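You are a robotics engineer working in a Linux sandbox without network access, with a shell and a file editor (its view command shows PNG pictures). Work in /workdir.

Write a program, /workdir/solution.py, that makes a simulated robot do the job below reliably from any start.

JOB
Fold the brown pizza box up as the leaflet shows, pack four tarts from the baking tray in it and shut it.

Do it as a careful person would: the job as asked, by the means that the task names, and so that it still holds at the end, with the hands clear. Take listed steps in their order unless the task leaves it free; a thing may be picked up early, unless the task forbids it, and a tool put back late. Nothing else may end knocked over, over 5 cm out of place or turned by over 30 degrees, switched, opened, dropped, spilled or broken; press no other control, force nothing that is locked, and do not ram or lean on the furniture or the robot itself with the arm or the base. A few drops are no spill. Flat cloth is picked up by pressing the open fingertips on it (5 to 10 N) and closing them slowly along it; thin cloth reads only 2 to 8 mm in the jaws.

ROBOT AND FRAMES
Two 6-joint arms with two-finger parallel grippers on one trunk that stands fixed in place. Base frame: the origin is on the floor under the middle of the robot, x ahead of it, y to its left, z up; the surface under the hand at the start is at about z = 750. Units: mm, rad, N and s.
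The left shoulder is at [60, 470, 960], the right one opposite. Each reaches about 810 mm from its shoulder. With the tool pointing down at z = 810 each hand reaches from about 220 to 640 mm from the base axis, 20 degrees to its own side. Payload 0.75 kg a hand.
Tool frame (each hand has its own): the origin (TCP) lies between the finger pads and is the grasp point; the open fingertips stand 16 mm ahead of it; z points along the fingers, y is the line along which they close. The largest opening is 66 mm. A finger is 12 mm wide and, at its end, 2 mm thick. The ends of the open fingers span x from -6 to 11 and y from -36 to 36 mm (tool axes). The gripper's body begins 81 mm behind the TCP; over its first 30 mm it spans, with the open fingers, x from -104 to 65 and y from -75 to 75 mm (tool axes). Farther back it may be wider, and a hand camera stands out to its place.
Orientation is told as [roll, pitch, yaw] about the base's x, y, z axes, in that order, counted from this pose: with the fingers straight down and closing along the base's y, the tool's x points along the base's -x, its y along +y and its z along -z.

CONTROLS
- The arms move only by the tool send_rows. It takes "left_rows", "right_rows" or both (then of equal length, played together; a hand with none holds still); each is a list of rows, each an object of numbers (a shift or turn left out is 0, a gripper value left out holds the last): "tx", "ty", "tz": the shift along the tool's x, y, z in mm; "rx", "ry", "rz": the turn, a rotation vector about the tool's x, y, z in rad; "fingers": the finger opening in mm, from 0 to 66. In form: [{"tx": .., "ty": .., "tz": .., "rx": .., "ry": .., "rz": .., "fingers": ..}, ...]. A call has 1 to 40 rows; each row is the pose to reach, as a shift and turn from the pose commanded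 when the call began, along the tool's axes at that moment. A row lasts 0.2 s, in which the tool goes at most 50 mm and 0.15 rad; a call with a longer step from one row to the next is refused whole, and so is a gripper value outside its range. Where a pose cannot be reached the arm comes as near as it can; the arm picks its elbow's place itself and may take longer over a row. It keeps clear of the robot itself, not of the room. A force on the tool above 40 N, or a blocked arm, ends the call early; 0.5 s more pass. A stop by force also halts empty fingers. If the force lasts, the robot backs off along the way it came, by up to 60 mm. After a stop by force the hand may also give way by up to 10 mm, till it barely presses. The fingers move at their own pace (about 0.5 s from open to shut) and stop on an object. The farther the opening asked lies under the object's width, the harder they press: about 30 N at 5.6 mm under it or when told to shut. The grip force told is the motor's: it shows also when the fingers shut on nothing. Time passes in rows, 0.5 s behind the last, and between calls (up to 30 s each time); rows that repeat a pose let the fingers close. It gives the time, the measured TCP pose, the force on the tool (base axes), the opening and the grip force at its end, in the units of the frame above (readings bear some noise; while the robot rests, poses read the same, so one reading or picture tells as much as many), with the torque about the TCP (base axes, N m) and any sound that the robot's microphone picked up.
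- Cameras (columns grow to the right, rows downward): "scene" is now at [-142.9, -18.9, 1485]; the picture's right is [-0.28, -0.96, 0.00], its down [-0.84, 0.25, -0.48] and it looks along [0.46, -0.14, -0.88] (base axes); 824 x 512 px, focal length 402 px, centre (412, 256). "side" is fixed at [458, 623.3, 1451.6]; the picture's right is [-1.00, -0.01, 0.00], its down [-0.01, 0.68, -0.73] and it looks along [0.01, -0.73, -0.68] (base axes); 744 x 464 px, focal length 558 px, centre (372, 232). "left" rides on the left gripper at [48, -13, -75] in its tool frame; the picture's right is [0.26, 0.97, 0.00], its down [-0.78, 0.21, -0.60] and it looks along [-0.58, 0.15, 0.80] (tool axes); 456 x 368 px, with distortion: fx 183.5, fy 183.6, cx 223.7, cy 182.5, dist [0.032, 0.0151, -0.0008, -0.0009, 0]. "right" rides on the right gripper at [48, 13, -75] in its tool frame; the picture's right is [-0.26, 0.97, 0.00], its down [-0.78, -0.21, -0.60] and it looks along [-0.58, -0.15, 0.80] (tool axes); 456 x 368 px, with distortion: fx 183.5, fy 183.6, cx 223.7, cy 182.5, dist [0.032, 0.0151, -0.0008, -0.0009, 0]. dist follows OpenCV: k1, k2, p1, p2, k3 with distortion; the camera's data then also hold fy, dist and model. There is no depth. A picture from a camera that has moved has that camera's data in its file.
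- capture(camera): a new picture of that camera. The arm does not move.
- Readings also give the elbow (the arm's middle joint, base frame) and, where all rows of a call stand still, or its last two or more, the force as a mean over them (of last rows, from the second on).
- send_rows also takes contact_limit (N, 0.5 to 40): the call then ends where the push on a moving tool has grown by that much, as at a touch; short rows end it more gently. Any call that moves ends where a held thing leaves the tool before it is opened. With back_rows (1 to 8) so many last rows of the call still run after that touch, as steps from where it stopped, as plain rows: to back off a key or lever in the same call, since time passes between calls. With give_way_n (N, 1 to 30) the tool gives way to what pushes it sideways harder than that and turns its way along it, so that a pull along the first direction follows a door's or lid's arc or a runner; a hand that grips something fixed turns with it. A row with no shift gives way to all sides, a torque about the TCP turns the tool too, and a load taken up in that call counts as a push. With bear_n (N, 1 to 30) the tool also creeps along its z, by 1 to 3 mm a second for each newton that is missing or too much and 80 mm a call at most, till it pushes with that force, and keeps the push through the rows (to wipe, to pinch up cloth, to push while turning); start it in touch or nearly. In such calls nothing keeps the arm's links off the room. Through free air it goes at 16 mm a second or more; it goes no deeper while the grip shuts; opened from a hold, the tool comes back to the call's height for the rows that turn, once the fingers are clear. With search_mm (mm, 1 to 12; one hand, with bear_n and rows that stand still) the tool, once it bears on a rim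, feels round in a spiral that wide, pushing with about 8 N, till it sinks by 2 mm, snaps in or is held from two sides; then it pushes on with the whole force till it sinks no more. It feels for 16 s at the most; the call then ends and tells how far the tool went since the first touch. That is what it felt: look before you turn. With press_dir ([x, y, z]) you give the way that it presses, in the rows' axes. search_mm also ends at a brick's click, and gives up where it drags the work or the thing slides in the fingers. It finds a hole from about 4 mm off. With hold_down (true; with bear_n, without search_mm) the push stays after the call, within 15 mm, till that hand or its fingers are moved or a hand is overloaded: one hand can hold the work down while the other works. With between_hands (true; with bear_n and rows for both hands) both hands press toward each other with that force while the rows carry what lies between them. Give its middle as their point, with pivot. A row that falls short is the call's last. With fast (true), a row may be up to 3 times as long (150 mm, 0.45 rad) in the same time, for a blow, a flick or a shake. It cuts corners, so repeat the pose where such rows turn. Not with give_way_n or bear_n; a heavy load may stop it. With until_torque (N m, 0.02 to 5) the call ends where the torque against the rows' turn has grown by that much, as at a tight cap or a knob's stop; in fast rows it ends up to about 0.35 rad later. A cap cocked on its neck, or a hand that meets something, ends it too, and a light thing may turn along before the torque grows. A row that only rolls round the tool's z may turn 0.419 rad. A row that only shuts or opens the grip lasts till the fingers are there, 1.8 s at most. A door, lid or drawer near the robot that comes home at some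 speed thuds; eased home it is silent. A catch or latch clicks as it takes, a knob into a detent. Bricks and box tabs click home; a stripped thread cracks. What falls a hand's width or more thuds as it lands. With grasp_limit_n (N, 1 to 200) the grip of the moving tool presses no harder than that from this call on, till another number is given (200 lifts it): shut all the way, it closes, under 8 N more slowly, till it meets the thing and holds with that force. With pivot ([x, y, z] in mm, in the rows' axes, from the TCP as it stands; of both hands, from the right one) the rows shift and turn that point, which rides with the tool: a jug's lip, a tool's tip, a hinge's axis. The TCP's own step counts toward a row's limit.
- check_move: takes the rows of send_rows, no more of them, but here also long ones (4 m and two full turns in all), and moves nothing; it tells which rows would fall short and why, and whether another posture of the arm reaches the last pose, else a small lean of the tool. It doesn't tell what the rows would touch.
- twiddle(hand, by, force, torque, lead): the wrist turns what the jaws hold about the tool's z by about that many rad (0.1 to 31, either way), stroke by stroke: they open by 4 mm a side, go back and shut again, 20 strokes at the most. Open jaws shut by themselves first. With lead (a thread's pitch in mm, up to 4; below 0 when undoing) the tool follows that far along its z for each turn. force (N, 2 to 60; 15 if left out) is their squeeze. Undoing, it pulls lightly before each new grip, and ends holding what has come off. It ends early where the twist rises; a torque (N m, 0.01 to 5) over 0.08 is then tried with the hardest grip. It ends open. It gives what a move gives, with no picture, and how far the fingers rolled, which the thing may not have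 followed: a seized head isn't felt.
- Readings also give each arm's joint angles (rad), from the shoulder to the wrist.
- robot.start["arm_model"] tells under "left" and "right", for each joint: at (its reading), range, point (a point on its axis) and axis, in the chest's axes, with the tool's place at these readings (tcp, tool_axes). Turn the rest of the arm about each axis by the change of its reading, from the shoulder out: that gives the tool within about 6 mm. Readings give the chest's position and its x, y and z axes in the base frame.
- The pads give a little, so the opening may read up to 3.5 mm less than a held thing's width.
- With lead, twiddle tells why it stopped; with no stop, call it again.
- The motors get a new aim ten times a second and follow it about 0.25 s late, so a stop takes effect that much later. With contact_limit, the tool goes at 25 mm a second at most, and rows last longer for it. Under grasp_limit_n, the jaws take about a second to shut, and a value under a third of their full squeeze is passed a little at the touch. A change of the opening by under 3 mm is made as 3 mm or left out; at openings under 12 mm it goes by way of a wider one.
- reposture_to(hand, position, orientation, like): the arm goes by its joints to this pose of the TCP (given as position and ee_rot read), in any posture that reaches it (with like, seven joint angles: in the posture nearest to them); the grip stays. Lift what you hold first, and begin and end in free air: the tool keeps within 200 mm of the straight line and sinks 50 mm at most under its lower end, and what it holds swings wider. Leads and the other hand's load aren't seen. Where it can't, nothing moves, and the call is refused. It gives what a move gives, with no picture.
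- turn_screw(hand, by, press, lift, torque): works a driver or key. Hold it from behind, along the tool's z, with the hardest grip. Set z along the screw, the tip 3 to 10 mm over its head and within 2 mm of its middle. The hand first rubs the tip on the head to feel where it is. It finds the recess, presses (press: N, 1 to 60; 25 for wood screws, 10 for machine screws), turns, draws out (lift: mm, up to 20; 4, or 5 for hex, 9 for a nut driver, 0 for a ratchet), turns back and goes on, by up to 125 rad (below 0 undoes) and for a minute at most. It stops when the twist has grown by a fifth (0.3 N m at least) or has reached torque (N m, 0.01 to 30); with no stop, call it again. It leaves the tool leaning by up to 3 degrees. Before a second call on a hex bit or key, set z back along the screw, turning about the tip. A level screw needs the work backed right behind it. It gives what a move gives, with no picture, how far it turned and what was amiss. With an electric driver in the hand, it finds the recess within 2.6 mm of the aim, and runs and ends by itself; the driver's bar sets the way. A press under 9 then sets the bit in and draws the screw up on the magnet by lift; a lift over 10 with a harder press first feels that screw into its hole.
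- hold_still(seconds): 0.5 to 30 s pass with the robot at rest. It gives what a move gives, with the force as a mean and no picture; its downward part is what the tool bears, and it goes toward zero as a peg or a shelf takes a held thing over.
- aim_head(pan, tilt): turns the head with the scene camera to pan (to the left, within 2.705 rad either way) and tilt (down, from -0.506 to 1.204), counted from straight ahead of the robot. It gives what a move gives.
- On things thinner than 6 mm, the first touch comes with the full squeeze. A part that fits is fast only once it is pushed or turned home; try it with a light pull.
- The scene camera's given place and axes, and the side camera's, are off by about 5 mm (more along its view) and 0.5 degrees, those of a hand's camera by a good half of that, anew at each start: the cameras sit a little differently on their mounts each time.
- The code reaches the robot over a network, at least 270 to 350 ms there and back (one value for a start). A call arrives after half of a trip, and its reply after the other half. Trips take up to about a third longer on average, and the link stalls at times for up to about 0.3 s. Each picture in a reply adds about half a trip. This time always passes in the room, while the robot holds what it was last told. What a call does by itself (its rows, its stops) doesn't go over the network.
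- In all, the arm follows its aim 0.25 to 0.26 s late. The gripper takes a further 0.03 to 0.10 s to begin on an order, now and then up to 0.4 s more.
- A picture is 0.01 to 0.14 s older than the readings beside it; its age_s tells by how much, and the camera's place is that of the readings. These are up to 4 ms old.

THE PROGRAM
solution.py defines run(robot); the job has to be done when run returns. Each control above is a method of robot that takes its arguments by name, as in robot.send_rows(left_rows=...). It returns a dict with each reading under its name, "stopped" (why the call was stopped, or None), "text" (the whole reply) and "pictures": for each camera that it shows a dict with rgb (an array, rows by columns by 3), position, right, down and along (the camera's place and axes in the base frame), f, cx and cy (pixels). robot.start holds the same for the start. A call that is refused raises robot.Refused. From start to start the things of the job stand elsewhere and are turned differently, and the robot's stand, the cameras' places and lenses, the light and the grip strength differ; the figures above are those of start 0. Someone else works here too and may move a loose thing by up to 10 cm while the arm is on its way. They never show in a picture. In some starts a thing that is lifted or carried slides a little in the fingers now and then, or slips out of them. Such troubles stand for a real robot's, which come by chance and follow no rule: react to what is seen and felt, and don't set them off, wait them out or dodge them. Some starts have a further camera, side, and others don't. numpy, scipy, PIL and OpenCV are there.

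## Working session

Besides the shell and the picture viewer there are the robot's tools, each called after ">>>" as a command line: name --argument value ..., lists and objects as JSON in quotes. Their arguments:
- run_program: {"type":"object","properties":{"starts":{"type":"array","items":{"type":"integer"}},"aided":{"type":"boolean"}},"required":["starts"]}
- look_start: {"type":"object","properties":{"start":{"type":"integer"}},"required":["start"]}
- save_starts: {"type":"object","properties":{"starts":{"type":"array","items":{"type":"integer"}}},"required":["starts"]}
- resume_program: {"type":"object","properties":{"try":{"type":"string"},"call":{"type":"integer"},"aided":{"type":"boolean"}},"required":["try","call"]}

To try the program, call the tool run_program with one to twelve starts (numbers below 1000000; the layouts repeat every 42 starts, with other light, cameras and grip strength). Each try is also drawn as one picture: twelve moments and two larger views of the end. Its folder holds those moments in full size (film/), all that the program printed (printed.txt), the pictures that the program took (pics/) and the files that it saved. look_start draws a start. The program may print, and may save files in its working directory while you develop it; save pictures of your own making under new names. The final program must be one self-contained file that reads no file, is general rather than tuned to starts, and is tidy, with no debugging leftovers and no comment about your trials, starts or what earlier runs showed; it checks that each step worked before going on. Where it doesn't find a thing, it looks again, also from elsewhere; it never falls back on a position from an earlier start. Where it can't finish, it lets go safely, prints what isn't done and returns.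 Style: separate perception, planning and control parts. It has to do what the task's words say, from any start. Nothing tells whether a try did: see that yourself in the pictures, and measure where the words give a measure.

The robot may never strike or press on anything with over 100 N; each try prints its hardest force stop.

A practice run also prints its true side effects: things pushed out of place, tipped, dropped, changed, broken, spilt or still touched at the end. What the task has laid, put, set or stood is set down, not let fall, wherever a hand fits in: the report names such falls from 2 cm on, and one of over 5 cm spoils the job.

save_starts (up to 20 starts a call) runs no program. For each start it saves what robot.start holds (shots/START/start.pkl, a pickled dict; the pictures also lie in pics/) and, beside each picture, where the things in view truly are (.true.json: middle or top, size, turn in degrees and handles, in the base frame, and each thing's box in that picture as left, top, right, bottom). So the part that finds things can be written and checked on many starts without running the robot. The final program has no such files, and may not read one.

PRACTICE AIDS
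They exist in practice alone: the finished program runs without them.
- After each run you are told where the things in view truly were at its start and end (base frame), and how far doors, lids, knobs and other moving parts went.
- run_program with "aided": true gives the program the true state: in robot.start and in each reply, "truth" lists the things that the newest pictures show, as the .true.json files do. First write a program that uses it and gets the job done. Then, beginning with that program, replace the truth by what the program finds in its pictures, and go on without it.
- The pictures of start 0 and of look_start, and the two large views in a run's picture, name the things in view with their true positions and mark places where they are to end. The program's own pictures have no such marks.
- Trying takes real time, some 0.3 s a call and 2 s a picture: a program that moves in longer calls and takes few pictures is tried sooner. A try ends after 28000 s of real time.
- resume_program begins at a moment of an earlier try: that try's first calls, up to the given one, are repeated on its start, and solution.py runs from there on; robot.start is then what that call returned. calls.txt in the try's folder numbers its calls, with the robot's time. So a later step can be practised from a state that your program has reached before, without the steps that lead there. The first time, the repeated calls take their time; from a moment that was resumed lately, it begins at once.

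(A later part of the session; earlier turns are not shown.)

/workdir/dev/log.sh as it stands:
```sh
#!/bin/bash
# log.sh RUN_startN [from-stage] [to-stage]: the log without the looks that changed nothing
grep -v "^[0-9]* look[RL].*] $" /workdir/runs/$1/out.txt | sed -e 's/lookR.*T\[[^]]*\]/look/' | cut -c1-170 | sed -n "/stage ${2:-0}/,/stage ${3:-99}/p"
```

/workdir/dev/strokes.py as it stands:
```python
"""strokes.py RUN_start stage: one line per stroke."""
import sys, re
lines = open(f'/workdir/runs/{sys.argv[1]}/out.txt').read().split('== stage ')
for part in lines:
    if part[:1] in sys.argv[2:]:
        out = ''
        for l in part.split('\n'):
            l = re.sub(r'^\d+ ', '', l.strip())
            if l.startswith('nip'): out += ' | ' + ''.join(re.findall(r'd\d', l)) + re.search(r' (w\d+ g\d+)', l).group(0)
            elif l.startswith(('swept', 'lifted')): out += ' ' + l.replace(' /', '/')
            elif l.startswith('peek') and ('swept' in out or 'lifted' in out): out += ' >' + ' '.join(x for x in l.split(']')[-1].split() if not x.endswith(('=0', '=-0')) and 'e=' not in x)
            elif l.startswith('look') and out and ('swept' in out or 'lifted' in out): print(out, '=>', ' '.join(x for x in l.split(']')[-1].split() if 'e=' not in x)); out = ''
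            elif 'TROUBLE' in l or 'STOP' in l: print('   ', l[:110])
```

>>> run_program --starts '[1,10,4,5,6,15,16,18,19]' --aided true

```text
start 1: the program ran to its end; ended at 575 s after 246 calls; force stops 0; side effects: none; picture: runs/073_start1/film.png
truly, at the start (base frame, mm): brown pizza box middle [333.0, -138.0, 751.0], turned 173.0 degrees; tart middle [493.0, 263.0, 764.0], turned 144.0 degrees; brown pizza box inside top [333.0, -140.0, 753.0], turned 173.0 degrees; tart middle [401.0, 188.0, 764.0], turned -6.0 degrees; tart middle [409.0, 271.0, 764.0], turned 94.0 degrees; tart middle [484.0, 179.0, 764.0], turned 44.0 degrees; brown pizza box front wall middle [348.0, -23.0, 751.0], turned to -0.0 degrees (shut 90.0, open 0.0); brown pizza box wall top middle [351.0, 4.0, 751.0], turned to -0.0 degrees (shut 90.0, open 0.0); brown pizza box inner wall middle [354.0, 31.0, 751.0], turned to 0.0 degrees (shut 90.0, open 0.0); brown pizza box left front ear middle [457.0, -35.0, 751.0], turned to -0.0 degrees (shut 90.0, open 0.0); brown pizza box right front ear middle [238.0, -8.0, 751.0], turned to -0.0 degrees (shut 90.0, open 0.0); brown pizza box left side middle [443.0, -152.0, 751.0], turned to 0.0 degrees (shut 90.0, open 0.0); brown pizza box right side middle [223.0, -124.0, 751.0], turned to 0.0 degrees (shut 90.0, open 0.0); baking tray middle [447.0, 225.0, 754.0], turned -6.0 degrees; brown pizza box back wall middle [318.0, -253.0, 751.0], turned to -0.0 degrees (shut 90.0, open 0.0); brown pizza box left back ear middle [428.0, -266.0, 751.0], turned to 0.0 degrees (shut 90.0, open 0.0)
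truly, at the end (base frame, mm): brown pizza box middle [585.0, -375.0, 752.0], turned 51.0 degrees; tart middle [493.0, 263.0, 764.0], turned 144.0 degrees; brown pizza box inside top [584.0, -374.0, 753.0], turned 51.0 degrees; tart middle [401.0, 188.0, 764.0], turned -6.0 degrees; tart middle [409.0, 271.0, 764.0], turned 94.0 degrees; tart middle [484.0, 179.0, 764.0], turned 44.0 degrees; brown pizza box left side middle [525.0, -449.0, 774.0], turned to 68.1 degrees (shut 90.0, open 0.0); brown pizza box left back ear middle [433.0, -381.0, 772.0], turned to -12.9 degrees (shut 90.0, open 0.0); brown pizza box back wall middle [496.0, -302.0, 752.0], turned to -0.3 degrees (shut 90.0, open 0.0); brown pizza box right side middle [646.0, -302.0, 774.0], turned to 69.4 degrees (shut 90.0, open 0.0); brown pizza box left front ear middle [615.0, -524.0, 774.0], turned to -0.9 degrees (shut 90.0, open 0.0); brown pizza box right back ear middle [557.0, -229.0, 774.0], turned to -0.1 degrees (shut 90.0, open 0.0); brown pizza box front wall middle [675.0, -449.0, 752.0], turned to -0.2 degrees (shut 90.0, open 0.0); brown pizza box wall top middle [696.0, -466.0, 752.0], turned to 0.9 degrees (shut 90.0, open 0.0); brown pizza box right front ear middle [737.0, -376.0, 774.0], turned to -0.7 degrees (shut 90.0, open 0.0); brown pizza box inner wall middle [717.0, -483.0, 752.0], turned to 1.0 degrees (shut 90.0, open 0.0)
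truly, parts that move: brown pizza box front wall turns from 90 (shut) to 0 (open) degrees: -0 at the start, -0.2 to 0.6 on the way, -0.2 at the end; brown pizza box wall top turns from 90 (shut) to 0 (open) degrees: -0 at the start, -0.1 to 0.9 on the way, 0.9 at the end; brown pizza box inner wall turns from 90 (shut) to 0 (open) degrees: 0 at the start, 0 to 1 on the way, 1 at the end; brown pizza box left front ear turns from 90 (shut) to 0 (open) degrees: -0 at the start, -1.2 to 1.1 on the way, -0.9 at the end; brown pizza box right front ear turns from 90 (shut) to 0 (open) degrees: -0 at the start, -4.1 to 0.1 on the way, -0.7 at the end; brown pizza box left side turns from 90 (shut) to 0 (open) degrees: 0 at the start, 0 to 115.6 on the way, 68.1 at the end; brown pizza box right side turns from 90 (shut) to 0 (open) degrees: 0 at the start, 0 to 136.5 on the way, 69.4 at the end; brown pizza box back wall turns from 90 (shut) to 0 (open) degrees: -0 at the start, -0.3 to 3.4 on the way, -0.3 at the end
FAILED folding the ears

start 10: the program ran to its end; ended at 1637 s after 715 calls; force stops 0; side effects: none; picture: runs/073_start10/film.png
truly, at the start (base frame, mm): brown pizza box middle [418.0, -247.0, 751.0], turned -162.0 degrees; tart middle [488.0, 103.0, 764.0], turned -111.0 degrees; brown pizza box inside top [418.0, -248.0, 753.0], turned -162.0 degrees; tart middle [584.0, 33.0, 764.0], turned 99.0 degrees; tart middle [571.0, 116.0, 764.0], turned 149.0 degrees; tart middle [501.0, 20.0, 764.0], turned -161.0 degrees; brown pizza box inner wall middle [366.0, -85.0, 751.0], turned to 0.0 degrees (shut 90.0, open 0.0); brown pizza box right side middle [312.0, -281.0, 751.0], turned to 0.0 degrees (shut 90.0, open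 0.0); brown pizza box front wall middle [382.0, -137.0, 751.0], turned to -0.0 degrees (shut 90.0, open 0.0); brown pizza box right front ear middle [277.0, -169.0, 751.0], turned to -0.0 degrees (shut 90.0, open 0.0); brown pizza box wall top middle [374.0, -110.0, 751.0], turned to -0.0 degrees (shut 90.0, open 0.0); baking tray middle [536.0, 68.0, 754.0], turned 99.0 degrees; brown pizza box left side middle [523.0, -213.0, 751.0], turned to 0.0 degrees (shut 90.0, open 0.0); brown pizza box back wall middle [453.0, -357.0, 751.0], turned to -0.0 degrees (shut 90.0, open 0.0); brown pizza box left front ear middle [487.0, -101.0, 751.0], turned to -0.0 degrees (shut 90.0, open 0.0); brown pizza box right back ear middle [348.0, -390.0, 751.0], turned to 0.0 degrees (shut 90.0, open 0.0)
truly, at the end (base frame, mm): brown pizza box middle [369.0, -216.0, 751.0], turned 178.0 degrees; tart middle [340.0, -240.0, 763.0], turned 176.0 degrees; brown pizza box inside top [369.0, -217.0, 753.0], turned 178.0 degrees; tart middle [397.0, -240.0, 763.0], turned -48.0 degrees; tart middle [403.0, -179.0, 763.0], turned 74.0 degrees; tart middle [342.0, -177.0, 763.0], turned 114.0 degrees; red towel middle [416.0, 390.0, 771.0], its own corners [[446.0, 441.0, 751.0], [460.0, 327.0, 751.0], [414.0, 352.0, 787.0], [389.0, 496.0, 751.0]], 27% lying open; brown pizza box right back ear middle [306.0, -302.0, 776.0], turned to 89.4 degrees (shut 90.0, open 0.0); brown pizza box back wall middle [365.0, -308.0, 776.0], turned to 88.1 degrees (shut 90.0, open 0.0); brown pizza box left back ear middle [425.0, -306.0, 776.0], turned to 90.4 degrees (shut 90.0, open 0.0); brown pizza box lid middle [369.0, -222.0, 797.0], turned to 93.8 degrees (shut 90.0, open 0.0); brown pizza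 box right lid wing middle [286.0, -216.0, 778.0], turned to 88.0 degrees (shut 90.0, open 0.0)
truly, parts that move: brown pizza box inner wall turns from 90 (shut) to 0 (open) degrees: 0 at the start, 0 to 146.5 on the way, 94.4 at the end; brown pizza box right side turns from 90 (shut) to 0 (open) degrees: 0 at the start, 0 to 136.1 on the way, 89.5 at the end; brown pizza box front wall turns from 90 (shut) to 0 (open) degrees: -0 at the start, -0.4 to 90.6 on the way, 89.5 at the end; brown pizza box right front ear turns from 90 (shut) to 0 (open) degrees: -0 at the start, -3.3 to 146.2 on the way, 89.6 at the end; brown pizza box wall top turns from 90 (shut) to 0 (open) degrees: -0 at the start, -0.5 to 95.1 on the way, 86.1 at the end; brown pizza box left side turns from 90 (shut) to 0 (open) degrees: 0 at the start, 0 to 138.1 on the way, 89.5 at the end; brown pizza box back wall turns from 90 (shut) to 0 (open) degrees: -0 at the start, -3.3 to 91 on the way, 88.1 at the end; brown pizza box left front ear turns from 90 (shut) to 0 (open) degrees: -0 at the start, -4.4 to 146.4 on the way, 89.6 at the end

start 4: the program ran to its end; ended at 2471 s after 1134 calls; force stops 1, the hardest at 42 N; side effects: none; picture: runs/073_start4/film.png
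truly, at the start (base frame, mm): brown pizza box middle [426.0, -236.0, 751.0], turned 158.0 degrees; tart middle [412.0, 24.0, 764.0], turned -124.0 degrees; brown pizza box inside top [426.0, -237.0, 753.0], turned 158.0 degrees; tart middle [410.0, 143.0, 764.0], turned -174.0 degrees; tart middle [471.0, 85.0, 764.0], turned 136.0 degrees; tart middle [352.0, 83.0, 764.0], turned -74.0 degrees; brown pizza box right side middle [323.0, -195.0, 751.0], turned to 0.0 degrees (shut 90.0, open 0.0); baking tray middle [411.0, 84.0, 754.0], turned 136.0 degrees; brown pizza box right front ear middle [367.0, -86.0, 751.0], turned to -0.0 degrees (shut 90.0, open 0.0); brown pizza box right back ear middle [281.0, -302.0, 751.0], turned to 0.0 degrees (shut 90.0, open 0.0); brown pizza box front wall middle [469.0, -128.0, 751.0], turned to -0.0 degrees (shut 90.0, open 0.0); brown pizza box back wall middle [384.0, -343.0, 751.0], turned to -0.0 degrees (shut 90.0, open 0.0); brown pizza box wall top middle [479.0, -103.0, 751.0], turned to -0.0 degrees (shut 90.0, open 0.0); brown pizza box left side middle [529.0, -276.0, 751.0], turned to 0.0 degrees (shut 90.0, open 0.0); brown pizza box inner wall middle [489.0, -78.0, 751.0], turned to 0.0 degrees (shut 90.0, open 0.0); brown pizza box left front ear middle [572.0, -167.0, 751.0], turned to -0.0 degrees (shut 90.0, open 0.0)
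truly, at the end (base frame, mm): brown pizza box middle [383.0, -199.0, 751.0], turned -179.0 degrees; tart middle [353.0, -224.0, 763.0], turned -144.0 degrees; brown pizza box inside top [383.0, -201.0, 753.0], turned -179.0 degrees; tart middle [410.0, -223.0, 763.0], turned 1.0 degrees; tart middle [415.0, -149.0, 763.0], turned 109.0 degrees; tart middle [351.0, -151.0, 763.0], turned 160.0 degrees; red towel middle [416.0, 390.0, 771.0], its own corners [[446.0, 441.0, 751.0], [460.0, 327.0, 751.0], [414.0, 352.0, 787.0], [389.0, 496.0, 751.0]], 27% lying open; brown pizza box right back ear middle [326.0, -289.0, 776.0], turned to 89.4 degrees (shut 90.0, open 0.0); brown pizza box back wall middle [386.0, -292.0, 776.0], turned to 87.3 degrees (shut 90.0, open 0.0); brown pizza box left back ear middle [445.0, -286.0, 776.0], turned to 89.4 degrees (shut 90.0, open 0.0); baking tray middle [411.0, 84.0, 754.0], turned 136.0 degrees
truly, parts that move: brown pizza box right side turns from 90 (shut) to 0 (open) degrees: 0 at the start, 0 to 136.4 on the way, 89.1 at the end; brown pizza box right front ear turns from 90 (shut) to 0 (open) degrees: -0 at the start, -4 to 146.5 on the way, 89.6 at the end; brown pizza box right back ear turns from 90 (shut) to 0 (open) degrees: 0 at the start, -4 to 146.8 on the way, 89.4 at the end; brown pizza box front wall turns from 90 (shut) to 0 (open) degrees: -0 at the start, -0.2 to 90.6 on the way, 89.4 at the end; brown pizza box back wall turns from 90 (shut) to 0 (open) degrees: -0 at the start, -2.7 to 90.6 on the way, 87.3 at the end; brown pizza box wall top turns from 90 (shut) to 0 (open) degrees: -0 at the start, -0.1 to 95.1 on the way, 82.4 at the end; brown pizza box left side turns from 90 (shut) to 0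 (open) degrees: 0 at the start, 0 to 140.9 on the way, 89.1 at the end; brown pizza box inner wall turns from 90 (shut) to 0 (open) degrees: 0 at the start, -0.7 to 145.8 on the way, 96.7 at the end

start 5: the program ran to its end; ended at 1639 s after 768 calls; force stops 1, the hardest at 46 N; side effects: none; picture: runs/073_start5/film.png
truly, at the start (base frame, mm): brown pizza box middle [415.0, -205.0, 751.0], turned 157.0 degrees; tart middle [436.0, 130.0, 764.0], turned -126.0 degrees; brown pizza box inside top [414.0, -206.0, 753.0], turned 157.0 degrees; tart middle [427.0, 47.0, 764.0], turned -176.0 degrees; tart middle [511.0, 38.0, 764.0], turned 84.0 degrees; tart middle [519.0, 122.0, 764.0], turned 134.0 degrees; brown pizza box right side middle [313.0, -161.0, 751.0], turned to -0.0 degrees (shut 90.0, open 0.0); brown pizza box right front ear middle [360.0, -53.0, 751.0], turned to -0.0 degrees (shut 90.0, open 0.0); brown pizza box right back ear middle [268.0, -267.0, 751.0], turned to 0.0 degrees (shut 90.0, open 0.0); brown pizza box front wall middle [461.0, -98.0, 751.0], turned to -0.0 degrees (shut 90.0, open 0.0); brown pizza box back wall middle [369.0, -311.0, 751.0], turned to -0.0 degrees (shut 90.0, open 0.0); baking tray middle [473.0, 84.0, 754.0], turned 84.0 degrees; brown pizza box wall top middle [471.0, -73.0, 751.0], turned to -0.0 degrees (shut 90.0, open 0.0); brown pizza box inner wall middle [482.0, -48.0, 751.0], turned to 0.0 degrees (shut 90.0, open 0.0); brown pizza box left side middle [517.0, -248.0, 751.0], turned to -0.0 degrees (shut 90.0, open 0.0); brown pizza box right lid wing middle [232.0, -376.0, 751.0], turned to 0.0 degrees (shut 90.0, open 0.0)
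truly, at the end (base frame, mm): brown pizza box middle [359.0, -186.0, 751.0], turned 178.0 degrees; tart middle [330.0, -211.0, 763.0], turned 167.0 degrees; brown pizza box inside top [359.0, -188.0, 753.0], turned 178.0 degrees; tart middle [384.0, -212.0, 763.0], turned 150.0 degrees; tart middle [393.0, -150.0, 763.0], turned -151.0 degrees; tart middle [331.0, -149.0, 763.0], turned 103.0 degrees; red towel middle [416.0, 390.0, 771.0], its own corners [[446.0, 441.0, 751.0], [460.0, 327.0, 751.0], [414.0, 352.0, 787.0], [389.0, 496.0, 751.0]], 27% lying open; brown pizza box right back ear middle [297.0, -273.0, 776.0], turned to 89.4 degrees (shut 90.0, open 0.0); brown pizza box back wall middle [356.0, -279.0, 776.0], turned to 87.5 degrees (shut 90.0, open 0.0); brown pizza box left back ear middle [416.0, -277.0, 776.0], turned to 89.5 degrees (shut 90.0, open 0.0); baking tray middle [473.0, 84.0, 754.0], turned 84.0 degrees
truly, parts that move: brown pizza box right side turns from 90 (shut) to 0 (open) degrees: -0 at the start, -0 to 138.8 on the way, 89.8 at the end; brown pizza box right front ear turns from 90 (shut) to 0 (open) degrees: -0 at the start, -9 to 143.2 on the way, 89.6 at the end; brown pizza box right back ear turns from 90 (shut) to 0 (open) degrees: 0 at the start, -9 to 147.5 on the way, 89.4 at the end; brown pizza box front wall turns from 90 (shut) to 0 (open) degrees: -0 at the start, -0.3 to 94.7 on the way, 89.5 at the end; brown pizza box back wall turns from 90 (shut) to 0 (open) degrees: -0 at the start, -0.5 to 90.5 on the way, 87.5 at the end; brown pizza box wall top turns from 90 (shut) to 0 (open) degrees: -0 at the start, -0.8 to 95.2 on the way, 85.2 at the end; brown pizza box inner wall turns from 90 (shut) to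 0 (open) degrees: 0 at the start, 0 to 155.1 on the way, 95.3 at the end; brown pizza box left side turns from 90 (shut) to 0 (open) degrees: -0 at the start, -0 to 132.8 on the way, 89.6 at the end

start 6: the program ran to its end; ended at 1712 s after 750 calls; force stops 1, the hardest at 40 N; side effects: none; picture: runs/073_start6/film.png
truly, at the start (base frame, mm): brown pizza box middle [366.0, -313.0, 751.0], turned 168.0 degrees; tart middle [309.0, 50.0, 764.0], turned -118.0 degrees; brown pizza box inside top [366.0, -314.0, 753.0], turned 168.0 degrees; tart middle [396.0, -31.0, 764.0], turned 92.0 degrees; tart middle [393.0, 53.0, 764.0], turned 142.0 degrees; tart middle [312.0, -34.0, 764.0], turned -168.0 degrees; baking tray middle [352.0, 10.0, 754.0], turned 92.0 degrees; brown pizza box right side middle [258.0, -290.0, 751.0], turned to 0.0 degrees (shut 90.0, open 0.0); brown pizza box front wall middle [389.0, -199.0, 751.0], turned to -0.0 degrees (shut 90.0, open 0.0); brown pizza box right front ear middle [281.0, -175.0, 751.0], turned to -0.0 degrees (shut 90.0, open 0.0); brown pizza box wall top middle [395.0, -172.0, 751.0], turned to -0.0 degrees (shut 90.0, open 0.0); brown pizza box inner wall middle [400.0, -146.0, 751.0], turned to 0.0 degrees (shut 90.0, open 0.0); brown pizza box back wall middle [343.0, -426.0, 751.0], turned to -0.0 degrees (shut 90.0, open 0.0); brown pizza box right back ear middle [235.0, -403.0, 751.0], turned to 0.0 degrees (shut 90.0, open 0.0); brown pizza box left side middle [474.0, -335.0, 751.0], turned to 0.0 degrees (shut 90.0, open 0.0); brown pizza box left front ear middle [498.0, -220.0, 751.0], turned to -0.0 degrees (shut 90.0, open 0.0)
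truly, at the end (base frame, mm): brown pizza box middle [359.0, -236.0, 751.0], turned 178.0 degrees; tart middle [325.0, -263.0, 763.0], turned 175.0 degrees; brown pizza box inside top [359.0, -238.0, 753.0], turned 178.0 degrees; tart middle [386.0, -266.0, 763.0], turned 171.0 degrees; tart middle [389.0, -203.0, 763.0], turned -139.0 degrees; tart middle [329.0, -199.0, 763.0], turned 113.0 degrees; red towel middle [366.0, 340.0, 771.0], its own corners [[396.0, 391.0, 751.0], [410.0, 277.0, 751.0], [364.0, 302.0, 787.0], [339.0, 446.0, 751.0]], 27% lying open; brown pizza box right back ear middle [296.0, -323.0, 775.0], turned to 89.4 degrees (shut 90.0, open 0.0); brown pizza box back wall middle [356.0, -329.0, 776.0], turned to 87.4 degrees (shut 90.0, open 0.0); brown pizza box left back ear middle [415.0, -327.0, 776.0], turned to 89.5 degrees (shut 90.0, open 0.0); brown pizza box lid middle [359.0, -244.0, 798.0], turned to 93.6 degrees (shut 90.0, open 0.0); brown pizza box right lid wing middle [276.0, -238.0, 779.0], turned to 87.9 degrees (shut 90.0, open 0.0); brown pizza box right side middle [273.0, -233.0, 776.0], turned to 90.3 degrees (shut 90.0, open 0.0)
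truly, parts that move: brown pizza box right side turns from 90 (shut) to 0 (open) degrees: 0 at the start, 0 to 146.5 on the way, 90.3 at the end; brown pizza box front wall turns from 90 (shut) to 0 (open) degrees: -0 at the start, -0.2 to 90.6 on the way, 89.5 at the end; brown pizza box right front ear turns from 90 (shut) to 0 (open) degrees: -0 at the start, -27.9 to 149.1 on the way, 89.6 at the end; brown pizza box wall top turns from 90 (shut) to 0 (open) degrees: -0 at the start, -0.4 to 95 on the way, 82 at the end; brown pizza box inner wall turns from 90 (shut) to 0 (open) degrees: 0 at the start, -0.1 to 149.3 on the way, 97.2 at the end; brown pizza box back wall turns from 90 (shut) to 0 (open) degrees: -0 at the start, -1.9 to 90.7 on the way, 87.4 at the end; brown pizza box right back ear turns from 90 (shut) to 0 (open) degrees: 0 at the start, -27.9 to 139.3 on the way, 89.4 at the end; brown pizza box left side turns from 90 (shut) to 0 (open) degrees: 0 at the start, 0 to 137.2 on the way, 89.4 at the end

start 15: the program ran to its end; ended at 2210 s after 957 calls; force stops 1, the hardest at 40 N; side effects: none; picture: runs/073_start15/film.png
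truly, at the start (base frame, mm): brown pizza box middle [439.0, -242.0, 751.0], turned 161.0 degrees; tart middle [420.0, 64.0, 764.0], turned -43.0 degrees; brown pizza box inside top [438.0, -244.0, 753.0], turned 161.0 degrees; tart middle [477.0, 125.0, 764.0], turned 57.0 degrees; tart middle [538.0, 68.0, 764.0], turned 107.0 degrees; tart middle [481.0, 7.0, 764.0], turned 7.0 degrees; brown pizza box right side middle [334.0, -205.0, 751.0], turned to 0.0 degrees (shut 90.0, open 0.0); brown pizza box front wall middle [477.0, -133.0, 751.0], turned to -0.0 degrees (shut 90.0, open 0.0); brown pizza box right front ear middle [374.0, -95.0, 751.0], turned to -0.0 degrees (shut 90.0, open 0.0); brown pizza box wall top middle [486.0, -107.0, 751.0], turned to -0.0 degrees (shut 90.0, open 0.0); brown pizza box back wall middle [400.0, -351.0, 751.0], turned to -0.0 degrees (shut 90.0, open 0.0); brown pizza box left side middle [543.0, -279.0, 751.0], turned to 0.0 degrees (shut 90.0, open 0.0); brown pizza box right back ear middle [296.0, -314.0, 751.0], turned to 0.0 degrees (shut 90.0, open 0.0); brown pizza box inner wall middle [495.0, -82.0, 751.0], turned to 0.0 degrees (shut 90.0, open 0.0); brown pizza box left front ear middle [582.0, -168.0, 751.0], turned to -0.0 degrees (shut 90.0, open 0.0); baking tray middle [479.0, 66.0, 754.0], turned -43.0 degrees
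truly, at the end (base frame, mm): brown pizza box middle [357.0, -213.0, 751.0], turned 180.0 degrees; tart middle [328.0, -240.0, 763.0], turned -10.0 degrees; brown pizza box inside top [357.0, -215.0, 753.0], turned 180.0 degrees; tart middle [386.0, -241.0, 763.0], turned 21.0 degrees; tart middle [390.0, -175.0, 763.0], turned 80.0 degrees; tart middle [329.0, -174.0, 763.0], turned 33.0 degrees; red towel middle [366.0, 390.0, 771.0], its own corners [[396.0, 441.0, 751.0], [410.0, 327.0, 751.0], [364.0, 352.0, 787.0], [339.0, 496.0, 751.0]], 27% lying open; brown pizza box right back ear middle [297.0, -302.0, 776.0], turned to 89.4 degrees (shut 90.0, open 0.0); brown pizza box back wall middle [356.0, -306.0, 776.0], turned to 87.5 degrees (shut 90.0, open 0.0); brown pizza box left back ear middle [416.0, -302.0, 776.0], turned to 89.5 degrees (shut 90.0, open 0.0); brown pizza box lid middle [357.0, -220.0, 797.0], turned to 94.2 degrees (shut 90.0, open 0.0)
truly, parts that move: brown pizza box right side turns from 90 (shut) to 0 (open) degrees: 0 at the start, 0 to 140.6 on the way, 89.5 at the end; brown pizza box front wall turns from 90 (shut) to 0 (open) degrees: -0 at the start, -0.2 to 90.6 on the way, 89.5 at the end; brown pizza box right front ear turns from 90 (shut) to 0 (open) degrees: -0 at the start, -12.7 to 147.6 on the way, 89.6 at the end; brown pizza box wall top turns from 90 (shut) to 0 (open) degrees: -0 at the start, -0 to 95.1 on the way, 85.1 at the end; brown pizza box back wall turns from 90 (shut) to 0 (open) degrees: -0 at the start, -1.2 to 90.5 on the way, 87.5 at the end; brown pizza box left side turns from 90 (shut) to 0 (open) degrees: 0 at the start, 0 to 138.8 on the way, 89.5 at the end; brown pizza box right back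 ear turns from 90 (shut) to 0 (open) degrees: 0 at the start, -12.7 to 143.9 on the way, 89.4 at the end; brown pizza box inner wall turns from 90 (shut) to 0 (open) degrees: 0 at the start, -0.6 to 155.1 on the way, 95.4 at the end

start 16: the program ran to its end; ended at 1588 s after 692 calls; force stops 0; side effects: none; picture: runs/073_start16/film.png
truly, at the start (base frame, mm): brown pizza box middle [392.0, -313.0, 751.0], turned -171.0 degrees; tart middle [376.0, 13.0, 764.0], turned -173.0 degrees; brown pizza box inside top [392.0, -315.0, 753.0], turned -171.0 degrees; tart middle [464.0, 93.0, 764.0], turned 137.0 degrees; tart middle [380.0, 97.0, 764.0], turned -123.0 degrees; tart middle [460.0, 9.0, 764.0], turned 87.0 degrees; baking tray middle [420.0, 53.0, 754.0], turned 87.0 degrees; brown pizza box front wall middle [374.0, -199.0, 751.0], turned to -0.0 degrees (shut 90.0, open 0.0); brown pizza box wall top middle [370.0, -172.0, 751.0], turned to -0.0 degrees (shut 90.0, open 0.0); brown pizza box right front ear middle [264.0, -214.0, 751.0], turned to -0.0 degrees (shut 90.0, open 0.0); brown pizza box inner wall middle [366.0, -145.0, 751.0], turned to 0.0 degrees (shut 90.0, open 0.0); brown pizza box right side middle [282.0, -330.0, 751.0], turned to 0.0 degrees (shut 90.0, open 0.0); brown pizza box left front ear middle [483.0, -180.0, 751.0], turned to -0.0 degrees (shut 90.0, open 0.0); brown pizza box left side middle [501.0, -296.0, 751.0], turned to 0.0 degrees (shut 90.0, open 0.0); brown pizza box back wall middle [409.0, -428.0, 751.0], turned to -0.0 degrees (shut 90.0, open 0.0); brown pizza box right back ear middle [300.0, -444.0, 751.0], turned to 0.0 degrees (shut 90.0, open 0.0)
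truly, at the end (base frame, mm): brown pizza box middle [351.0, -217.0, 751.0], turned 180.0 degrees; tart middle [324.0, -235.0, 763.0], turned 176.0 degrees; brown pizza box inside top [350.0, -218.0, 753.0], turned 180.0 degrees; tart middle [375.0, -240.0, 763.0], turned 171.0 degrees; tart middle [386.0, -172.0, 763.0], turned -142.0 degrees; red towel middle [316.0, 390.0, 771.0], its own corners [[346.0, 441.0, 751.0], [360.0, 327.0, 751.0], [314.0, 352.0, 787.0], [289.0, 496.0, 751.0]], 27% lying open; brown pizza box right back ear middle [290.0, -305.0, 776.0], turned to 89.4 degrees (shut 90.0, open 0.0); brown pizza box back wall middle [350.0, -309.0, 776.0], turned to 87.4 degrees (shut 90.0, open 0.0); brown pizza box left back ear middle [410.0, -305.0, 776.0], turned to 89.4 degrees (shut 90.0, open 0.0); brown pizza box lid middle [350.0, -224.0, 798.0], turned to 93.5 degrees (shut 90.0, open 0.0)
truly, parts that move: brown pizza box front wall turns from 90 (shut) to 0 (open) degrees: -0 at the start, -0.7 to 90.6 on the way, 89.4 at the end; brown pizza box wall top turns from 90 (shut) to 0 (open) degrees: -0 at the start, -0.1 to 95.1 on the way, 89.2 at the end; brown pizza box right front ear turns from 90 (shut) to 0 (open) degrees: -0 at the start, -8.4 to 144.9 on the way, 89.6 at the end; brown pizza box inner wall turns from 90 (shut) to 0 (open) degrees: 0 at the start, 0 to 151.1 on the way, 90.3 at the end; brown pizza box right side turns from 90 (shut) to 0 (open) degrees: 0 at the start, 0 to 138.6 on the way, 89.4 at the end; brown pizza box left front ear turns from 90 (shut) to 0 (open) degrees: -0 at the start, -1.6 to 145.6 on the way, 89.6 at the end; brown pizza box left side turns from 90 (shut) to 0 (open) degrees: 0 at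 the start, 0 to 135.1 on the way, 89.4 at the end; brown pizza box back wall turns from 90 (shut) to 0 (open) degrees: -0 at the start, -2.9 to 90.5 on the way, 87.4 at the end

start 18: the program ran to its end; ended at 1790 s after 805 calls; force stops 0; side effects: none; picture: runs/073_start18/film.png
truly, at the start (base frame, mm): brown pizza box middle [503.0, -144.0, 751.0], turned -171.0 degrees; tart middle [506.0, 162.0, 764.0], turned -18.0 degrees; brown pizza box inside top [503.0, -146.0, 753.0], turned -171.0 degrees; tart middle [488.0, 244.0, 764.0], turned -118.0 degrees; tart middle [570.0, 262.0, 764.0], turned -168.0 degrees; tart middle [588.0, 180.0, 764.0], turned -68.0 degrees; brown pizza box right side middle [393.0, -161.0, 751.0], turned to 0.0 degrees (shut 90.0, open 0.0); brown pizza box right front ear middle [376.0, -45.0, 751.0], turned to -0.0 degrees (shut 90.0, open 0.0); brown pizza box front wall middle [485.0, -30.0, 751.0], turned to -0.0 degrees (shut 90.0, open 0.0); brown pizza box right back ear middle [411.0, -275.0, 751.0], turned to 0.0 degrees (shut 90.0, open 0.0); brown pizza box wall top middle [481.0, -3.0, 751.0], turned to -0.0 degrees (shut 90.0, open 0.0); brown pizza box inner wall middle [477.0, 24.0, 751.0], turned to 0.0 degrees (shut 90.0, open 0.0); brown pizza box back wall middle [520.0, -259.0, 751.0], turned to -0.0 degrees (shut 90.0, open 0.0); red towel middle [466.0, 490.0, 771.0], its own corners [[496.0, 540.0, 751.0], [510.0, 427.0, 751.0], [464.0, 452.0, 787.0], [439.0, 596.0, 751.0]], 27% lying open; brown pizza box left side middle [612.0, -127.0, 751.0], turned to 0.0 degrees (shut 90.0, open 0.0); brown pizza box left front ear middle [594.0, -11.0, 751.0], turned to -0.0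 degrees (shut 90.0, open 0.0)
truly, at the end (base frame, mm): brown pizza box middle [387.0, -198.0, 751.0], turned 180.0 degrees; tart middle [356.0, -222.0, 763.0], turned -51.0 degrees; brown pizza box inside top [387.0, -199.0, 753.0], turned 180.0 degrees; tart middle [414.0, -224.0, 763.0], turned -65.0 degrees; tart middle [420.0, -161.0, 763.0], turned -106.0 degrees; tart middle [358.0, -160.0, 763.0], turned 148.0 degrees; red towel middle [466.0, 490.0, 771.0], its own corners [[496.0, 540.0, 751.0], [510.0, 427.0, 751.0], [464.0, 452.0, 787.0], [439.0, 596.0, 751.0]], 27% lying open; baking tray middle [538.0, 212.0, 754.0], turned -168.0 degrees; brown pizza box right back ear middle [327.0, -286.0, 775.0], turned to 89.4 degrees (shut 90.0, open 0.0); brown pizza box back wall middle [386.0, -290.0, 776.0], turned to 87.4 degrees (shut 90.0, open 0.0); brown pizza box left back ear middle [446.0, -287.0, 776.0], turned to 89.5 degrees (shut 90.0, open 0.0)
truly, parts that move: brown pizza box right side turns from 90 (shut) to 0 (open) degrees: 0 at the start, 0 to 142.6 on the way, 90.2 at the end; brown pizza box right front ear turns from 90 (shut) to 0 (open) degrees: -0 at the start, -18 to 140.7 on the way, 89.6 at the end; brown pizza box front wall turns from 90 (shut) to 0 (open) degrees: -0 at the start, -0.2 to 90.6 on the way, 89.4 at the end; brown pizza box right back ear turns from 90 (shut) to 0 (open) degrees: 0 at the start, -17.9 to 149.6 on the way, 89.4 at the end; brown pizza box wall top turns from 90 (shut) to 0 (open) degrees: -0 at the start, -0 to 95.1 on the way, 85.2 at the end; brown pizza box inner wall turns from 90 (shut) to 0 (open) degrees: 0 at the start, -0.5 to 153.1 on the way, 94 at the end; brown pizza box back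 wall turns from 90 (shut) to 0 (open) degrees: -0 at the start, -3.1 to 90.8 on the way, 87.4 at the end; brown pizza box left side turns from 90 (shut) to 0 (open) degrees: 0 at the start, 0 to 139.9 on the way, 89.4 at the end

start 19: the program ran to its end; ended at 1021 s after 462 calls; force stops 2, the hardest at 45 N; side effects: none; picture: runs/073_start19/film.png
truly, at the start (base frame, mm): brown pizza box middle [364.0, -155.0, 751.0], turned 165.0 degrees; tart middle [466.0, 161.0, 764.0], turned -20.0 degrees; brown pizza box inside top [364.0, -157.0, 753.0], turned 165.0 degrees; tart middle [516.0, 269.0, 764.0], turned 30.0 degrees; tart middle [437.0, 240.0, 764.0], turned -70.0 degrees; tart middle [545.0, 190.0, 764.0], turned 80.0 degrees; baking tray middle [491.0, 215.0, 754.0], turned -70.0 degrees; red towel middle [366.0, 490.0, 771.0], its own corners [[396.0, 541.0, 751.0], [410.0, 427.0, 751.0], [364.0, 452.0, 787.0], [339.0, 596.0, 751.0]], 27% lying open; brown pizza box right side middle [257.0, -128.0, 751.0], turned to -0.0 degrees (shut 90.0, open 0.0); brown pizza box right front ear middle [286.0, -14.0, 751.0], turned to -0.0 degrees (shut 90.0, open 0.0); brown pizza box front wall middle [393.0, -43.0, 751.0], turned to -0.0 degrees (shut 90.0, open 0.0); brown pizza box right back ear middle [228.0, -239.0, 751.0], turned to 0.0 degrees (shut 90.0, open 0.0); brown pizza box wall top middle [400.0, -17.0, 751.0], turned to -0.0 degrees (shut 90.0, open 0.0); brown pizza box inner wall middle [407.0, 9.0, 751.0], turned to 0.0 degrees (shut 90.0, open 0.0); brown pizza box back wall middle [335.0, -268.0, 751.0], turned to -0.0 degrees (shut 90.0, open 0.0); brown pizza box left side middle [471.0, -183.0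, 751.0], turned to 0.0 degrees (shut 90.0, open 0.0)
truly, at the end (base frame, mm): brown pizza box middle [348.0, -188.0, 751.0], turned 178.0 degrees; tart middle [466.0, 161.0, 764.0], turned -20.0 degrees; brown pizza box inside top [348.0, -190.0, 753.0], turned 178.0 degrees; tart middle [516.0, 269.0, 764.0], turned 30.0 degrees; tart middle [437.0, 240.0, 764.0], turned -70.0 degrees; tart middle [545.0, 190.0, 764.0], turned 80.0 degrees; brown pizza box wall top middle [351.0, -100.0, 799.0], turned to 90.9 degrees (shut 90.0, open 0.0); brown pizza box left side middle [435.0, -191.0, 776.0], turned to 89.6 degrees (shut 90.0, open 0.0); brown pizza box left back ear middle [405.0, -281.0, 776.0], turned to 84.5 degrees (shut 90.0, open 0.0); red towel middle [366.0, 490.0, 771.0], its own corners [[396.0, 541.0, 751.0], [410.0, 427.0, 751.0], [364.0, 452.0, 787.0], [339.0, 596.0, 751.0]], 27% lying open; brown pizza box inner wall middle [351.0, -103.0, 776.0], turned to 88.2 degrees (shut 90.0, open 0.0); brown pizza box right side middle [261.0, -185.0, 776.0], turned to 89.2 degrees (shut 90.0, open 0.0); brown pizza box right back ear middle [285.0, -276.0, 776.0], turned to 85.7 degrees (shut 90.0, open 0.0); brown pizza box front wall middle [351.0, -96.0, 776.0], turned to 89.4 degrees (shut 90.0, open 0.0); brown pizza box left front ear middle [408.0, -102.0, 776.0], turned to 89.6 degrees (shut 90.0, open 0.0); brown pizza box back wall middle [344.0, -300.0, 764.0], turned to 31.0 degrees (shut 90.0, open 0.0)
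truly, parts that move: brown pizza box right side turns from 90 (shut) to 0 (open) degrees: -0 at the start, -0 to 143.3 on the way, 89.2 at the end; brown pizza box right front ear turns from 90 (shut) to 0 (open) degrees: -0 at the start, -20 to 146.1 on the way, 89.6 at the end; brown pizza box front wall turns from 90 (shut) to 0 (open) degrees: -0 at the start, -0.8 to 90.6 on the way, 89.4 at the end; brown pizza box right back ear turns from 90 (shut) to 0 (open) degrees: 0 at the start, -19.9 to 147.8 on the way, 85.7 at the end; brown pizza box wall top turns from 90 (shut) to 0 (open) degrees: -0 at the start, -0.1 to 93.3 on the way, 90.9 at the end; brown pizza box inner wall turns from 90 (shut) to 0 (open) degrees: 0 at the start, -0.1 to 143.7 on the way, 88.2 at the end; brown pizza box back wall turns from 90 (shut) to 0 (open) degrees: -0 at the start, -2.1 to 88.2 on the way, 31 at the end; brown pizza box left side turns from 90 (shut) to 0 (open) degrees: 0 at the start, 0 to 135.7 on the way, 89.6 at the end
FAILED folding the lid
```

```bash
cd /workdir && cat > dev/tr.sh <<'EOF'
#!/bin/bash
# tr.sh RUN: the troubles and the stages' first calls
for d in /workdir/runs/$1_start*; do echo "--- ${d##*start}: $(grep '== stage' $d/out.txt | sed -e 's/.*call \([0-9]*\) .*/\1/' | tr '\n' ' ')"; grep "TROUBLE\|FAILED\|GAVE\|DONE\|Traceback" $d/out.txt | sed -e 's/(the readings.*commanded//' -e 's/stopped in //' -e 's/([a-z]* hand): the force on the tool passed its limit//' -e 's/:[0-9]\{4\}//g' | cut -c1-150; done
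EOF
chmod +x dev/tr.sh; dev/tr.sh 073; python3 dev/strokes.py 073_start1 1 | grep -v STOP | cut -c1-120
```

```text
--- 1: 0 14 192 
200 TROUBLE the box is not where it was expected look < look < hover < overview < twist_ear < twist < fold_ears
209 TROUBLE the box is not where it was expected look < look < hover < overview
218 TROUBLE the box is not where it was expected look < look < hover < overview
227 TROUBLE the box is not where it was expected look < look < hover < overview
236 TROUBLE the box is not where it was expected look < look < hover < overview
245 TROUBLE the box is not where it was expected look < look < hover < overview
FAILED folding the ears
--- 10: 0 14 177 215 391 468 492 562 682 
== DONE call 713 t1636
--- 15: 0 14 296 328 580 664 677 748 870 
401 TROUBLE the right arm was row 7  at 40 N   prise < crease < crease_front
== DONE call 955 t2209
--- 16: 0 14 171 209 367 450 463 533 654 
622 TROUBLE the right arm was row 3 (right hand): the held thing left the tool; the commanded pose is now the measured one pick < pack < pack_tarts
== DONE call 691 t1588
--- 18: 0 14 197 249 470 556 580 650 770 
== DONE call 801 t1790
--- 19: 0 14 195 227 323 407 420 
436 TROUBLE the right arm was row 5  at 45 N (the readings are from after the stop) (hand on the ot travel < move < hover < overview < hold_box < fold
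442 TROUBLE the left arm was short of its goal travel < move < park < clear_hands
447 TROUBLE the left arm was short of its goal travel < move < park < clear_hands
451 TROUBLE the left arm was short of its goal travel < move < park < clear_hands
455 TROUBLE the left arm was short of its goal travel < move < park < clear_hands
459 TROUBLE the left arm was short of its goal travel < move < park < clear_hands
FAILED folding the lid
--- 4: 0 14 186 218 351 436 449 518 638 
690 TROUBLE the right arm was row 7  at 42 N   shut_lid < shut < shut_box
782 TROUBLE the lid does not stay shut shut_box
872 TROUBLE the lid does not stay shut shut_box
962 TROUBLE the lid does not stay shut shut_box
1060 TROUBLE the lid does not stay shut shut_box
== DONE call 1127 t2471
--- 5: 0 12 189 255 414 533 546 616 736 
454 TROUBLE the left arm was row 7  at 46 N  po turn_over < roll < roll_front
== DONE call 767 t1639
--- 6: 0 14 250 302 451 539 563 633 714 
166 TROUBLE the right arm was row 4  at 40 N   prise < crease < fold_sides
== DONE call 745 t1712
 | d5 w59 g10 lifted in [-11 2]/11 out [39 27] w56 g10 F [-3 7 25] >ns=35 => ns=8(10)
 | d5 w56 g7 swept 63 in [-6 3]/9 out [25 34] w44 g19 F [-3 7 23] >ns=54 => ns=26(25)
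 | d5 w57 g8 swept 90 in [-15 3]/16 out [12 30] w39 g11 F [-3 7 24] >ns=72 => ns=39(36)
 | d5 w55 g4 swept 156 in [-18 3]/20 out [-9 10] w11 g0 F [-4 4 25] >ns=124 => ns=74(73)
 swept 156 in [-43 3]/45 out [-21 17] w26 g3 F [-3 6 10] >ns=136 => ns=82(79)
 | d5 w60 g10 lifted in [-15 3]/12 out [26 23] w46 g0 F [-2 4 17] >fs=11 front=1 ns=78 => fs=8(11)
 | d5 w60 g13 swept 67 in [-17 3]/13 out [16 35] w46 g0 F [1 3 16] >fs=47 => fs=21(25)
 | d5 w56 g6 swept 83 in [-20 2]/14 out [12 34] w44 g10 F [0 1 19] >fs=63 => fs=36(34)
 | d5 w56 g6 swept 156 in [-20 3]/19 out [-12 9] w10 g0 F [1 1 9] >fs=116 => fs=68(64)
 swept 156 in [-42 3]/40 out [-25 15] w21 g0 F [2 2 8] >fs=97 => fs=71(68)
 swept 156 in [-45 3]/43 out [-27 15] w22 g0 F [-0 3 8] >fs=95 => fs=117(71)
```

```bash
cd /workdir && sed -n '/stage 1/,/TROUBLE/p' runs/073_start1/out.txt | tail -32 | cut -c1-120; echo; sed -n '/stage 6/,$p' runs/073_start19/out.txt | head -24 | cut -c1-220
```

```text
125 peek [397 -284 0] fs=47
129 lookR 150/18 s2 [397 -292 1] z-0 T[397 -286 0] fs=21(25)
131 lookR 75/2 s0 [398 -291 0] z-1 T[397 -286 0] 
136 nip d5 in [-14 2] /15 out [43 1] w56 g6 F [1 0 21]
   STOP 137 stopped in row 12 (right hand): the held thing left the tool; the comm [-1.6, -0.2, 3.7]
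139 swept 83 in [-20 2] /14 out [12 34] w44 g10 F [0 1 19]
140 peek [379 -289 1] fs=63
144 lookR 151/18 s2 [381 -295 1] z-0 T[381 -290 1] fs=36(34)
146 lookR 77/0 s0 [382 -295 1] z-0 T[381 -290 1] 
151 nip d5 in [-22 2] /20 out [34 0] w56 g6 F [1 -3 20]
   STOP 152 stopped in row 17 (right hand): the held thing left the tool; the comm [-1.4, -1.2, 5.6]
154 swept 156 in [-20 3] /19 out [-12 9] w10 g0 F [1 1 9]
155 peek [363 -293 2] fs=116
160 lookR 152/16 s3 [357 -300 2] z-0 T[356 -294 2] fs=68(64)
162 lookR 90/5 s0 [358 -298 2] z-0 T[356 -294 2] 
166 lookR 154/25 s0 [418 -293 -0] z-0 T[417 -287 0] 
168 lookR 77/4 s0 [420 -293 0] z-0 T[417 -287 0] 
   STOP 171 stopped in row 13 (right hand): the held thing left the tool; the comm [1.5, -0.1, 2.7]
173 swept 156 in [-42 3] /40 out [-25 15] w21 g0 F [2 2 8]
174 peek [380 -293 2] fs=97
179 searched [392 -293 2] T[378 -292 2]
179 lookR 149/17 s1 [380 -299 2] z-0 T[378 -292 2] fs=71(68)
181 lookR 79/1 s0 [381 -299 3] z-0 T[378 -292 2] 
   STOP 184 stopped in row 13 (right hand): the held thing left the tool; the comm [2.3, 0.4, 1.5]
186 swept 156 in [-45 3] /43 out [-27 15] w22 g0 F [-0 3 8]
187 peek [337 -297 4] fs=95
192 lookR 144/95 s0 [373 -300 4] z-0 T[335 -297 4] fs=117(71)
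== stage 2 folding the ears call 192 t430
195 twisted tip [61 -66 24] err [2 -4 2] F [-1 -1 7] w2 g21
196 peek [589 -387 -138] fs=66 ns=69
200 searched [463 -280 47] T[585 -375 -129]
200 TROUBLE the box is not where it was expected look:1343 < look:2033 < hover:1353 < overview:1361 < twist_ear:1544 < t

== stage 6 folding the lid call 420 t963
422 lookL 163/9 s0 [360 -195 -2] z0 T[362 -193 -2] top=84(91) inner=96(88)
424 lookL 167/9 s0 [361 -195 -2] z0 T[362 -193 -2] top=84(91) inner=96(88)
426 lookL 169/5 s0 [361 -195 -2] z0 T[362 -193 -2] top=84(91) inner=96(88)
428 lookL 180/7 s1 [360 -195 -2] z0 T[362 -193 -2] top=84(91) inner=96(88)
430 lookL 178/8 s1 [360 -196 -3] z1 T[362 -193 -2] top=84(91) inner=96(88)
432 lookL 183/5 s0 [360 -195 -2] z0 T[362 -193 -2] top=84(91) inner=96(88)
434 held tip [-63 13 110] err [24 -20 80] F [-2 9 6] w0 g27
   STOP 435 stopped in row 5 (right hand): the force on the tool passed its limit  [1.7, 1.4, 0.2]
436 TROUBLE the right arm was stopped in row 5 (right hand): the force on the tool passed its limit at 45 N (the readings are from after the stop) (hand on the ot travel:1221 < move:1273 < hover:1352 < overview:1361 < ho
437 peek [355 -189 -3] inner=88 top=91
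   TEXT 441 left hand out of reach, approached as far as the arm can: row 13 (row 13: joint 4 at its end (1 is at the shoulder); short by 19.0 mm and 0.087 rad)
   STOP 441 short of its goal [0.4, -0.6, -1.2]
442 TROUBLE the left arm was short of its goal travel:1221 < move:1274 < park:1282 < clear_hands:1376
443 peek [348 -188 -2] inner=88 top=91
   TEXT 446 left hand out of reach, approached as far as the arm can: row 16 (row 16: the arm would meet the robot's body; short by 1.0 mm and 0.087 rad)
   STOP 446 short of its goal [1.0, 0.3, 0.0]
447 TROUBLE the left arm was short of its goal travel:1221 < move:1274 < park:1282 < clear_hands:1376
448 peek [348 -188 -2] inner=88 top=91
   TEXT 450 left hand out of reach, approached as far as the arm can: row 1 (row 1: the arm would meet the robot's body; short by 2.0 mm and 0.105 rad)
   STOP 450 short of its goal [3.3, 0.0, 0.1]
451 TROUBLE the left arm was short of its goal travel:1221 < move:1274 < park:1282 < clear_hands:1376
452 peek [348 -188 -2] inner=88 top=91
   TEXT 454 left hand out of reach, approached as far as the arm can: row 1 (row 1: the arm would meet the robot's body; short by 2.0 mm and 0.105 rad)
```

```bash
cd /workdir && for s in 10 15 16 18 5 6 4; do echo "--- $s"; dev/log.sh 073_start$s 8 | sed -e 's/tip \[[^]]*\] //' -e 's/^[0-9]* //' -e 's/[fn]w=8[78] //g' -e 's/ top=[0-9]*//' -e 's/lookL.*T\[[^]]*\]/LOOK/' | grep "peek\|upright\|lowered\|LOOK.*lid\|TROUBLE" | head -$([ $s = 4 ] && echo 22 || echo 8) | cut -c1-90 | tr '\n' '|'; echo; done
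```

```text
--- 10
upright err [-1 3 1] F [0 -2 2] w29 g1|peek [367 -213 -2] back=90 flap=55 lid=56|lowered err [-3 -0 -2] F [-1 -1 -1] w66 g0|peek [368 -212 -2] back=90 flap=55 lid=70|LOOK back=89(90) lid=71(70)|peek [371 -214 -2] back=86 flap=98 lid=84|peek [369 -217 -2] back=87 flap=89 lid=90|LOOK lid=87(94) flap=87(84)|
--- 15
upright err [-2 3 4] F [1 -2 2] w29 g0|peek [355 -206 -1] back=83 lid=56|lowered err [-5 -0 -0] F [0 0 -1] w66 g0|peek [355 -206 -2] back=85 flap=56 lid=73|LOOK back=90(85) lid=68(73) flap=45(56)|peek [355 -208 -1] back=85 flap=95 lid=76|peek [355 -210 -1] back=90 flap=94 lid=75|LOOK back=55(54) lid=53(54)|
--- 16
upright err [-2 2 -0] F [-1 -3 2] w29 g1|peek [350 -218 -1] back=90 flap=55 inner=89 lid=58|lowered err [-3 -1 -3] F [-0 -1 -1] w66 g0|peek [350 -218 -1] back=90 flap=55 inner=89 lid=71|LOOK(90) inner=96(89) back=88(90) lid=72(70)|peek [351 -215 0] back=86 flap=105 inner=89 lid=76|peek [351 -216 0] back=87 flap=110 inner=89 lid=85|LOOK(89) lid=90(94) flap=87(86)|
--- 18
upright err [-2 4 1] F [-1 -2 2] w28 g0|peek [387 -199 -1] back=90 lid=50 nbe=90|lowered err [-4 2 -3] F [-1 -1 -2] w66 g0|peek [386 -199 -1] back=90 flap=54 lid=70 nbe=90|LOOK back=88(90) lid=70(70) nbe=77(90)|peek [388 -199 -1] back=86 flap=105 lid=79 nbe=89|peek [387 -200 -1] back=90 flap=110 lid=81 nbe=90|LOOK lid=88(94) flap=87(86) nbe=77(89)|
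--- 5
upright err [0 4 -1] F [-2 -4 4] w29 g1|peek [360 -186 -2] back=90 flap=55 lid=60 nbe=90|lowered err [0 2 -2] F [-2 -3 1] w66 g0|peek [361 -184 -2] back=90 flap=55 lid=70 nbe=90|LOOK back=91(90) lid=66(70) nbe=77(90)|peek [364 -185 -2] back=86 flap=92 lid=82 nbe=89|peek [359 -186 -2] back=87 flap=88 lid=90 nbe=89|LOOK lid=95(95) flap=87(83) nbe=77(89)|
--- 6
upright err [-2 2 2] F [1 -2 2] w29 g0|peek [359 -234 -2] back=89 lid=53 nbe=90|lowered err [-4 1 -1] F [-1 -1 -1] w66 g0|peek [359 -234 -2] back=90 flap=55 lid=70 nbe=90|LOOK back=88(90) lid=69(70) nbe=82(90)|peek [359 -235 -2] back=86 flap=104 lid=78 nbe=89|peek [359 -236 -2] back=87 flap=102 lid=86 nbe=89|LOOK lid=96(94) flap=87(86) nbe=82(89)|
--- 4
upright err [-3 3 2] F [-1 -2 1] w29 g1|peek [366 -210 -3] back=88 lid=51|lowered err [-4 2 -0] F [-0 -0 -0] w66 g0|peek [366 -210 -3] back=90 flap=55 lid=68|LOOK back=89(90) lid=68(68)|peek [367 -209 -3] back=86 flap=104 lid=75|peek [367 -211 -3] back=90 flap=103 lid=75|LOOK back=55(53) lid=53(53)|upright err [-2 3 1] F [-1 -3 3] w29 g1|peek [367 -206 -3] back=86 flap=48 lid=59|lowered err [-5 1 -2] F [0 0 -1] w66 g0|peek [366 -206 -3] back=90 flap=48 lid=69|LOOK back=90(90) lid=69(69)|peek [367 -207 -2] back=85 flap=95 lid=74|peek [368 -208 -2] back=89 flap=98 lid=77|TROUBLE the right arm was stopped in row 7 (right hand): the force on the tool passed its |peek [369 -200 -1] flap=92 lid=77|upright err [-3 2 0] F [-2 -1 1] w29 g0|peek [370 -199 -1] back=86 flap=88 lid=81|lowered err [-3 -1 -2] F [2 0 -3] w66 g0|peek [370 -199 -1] back=86 flap=88 lid=81|LOOK back=90(86) lid=77(81)|
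```

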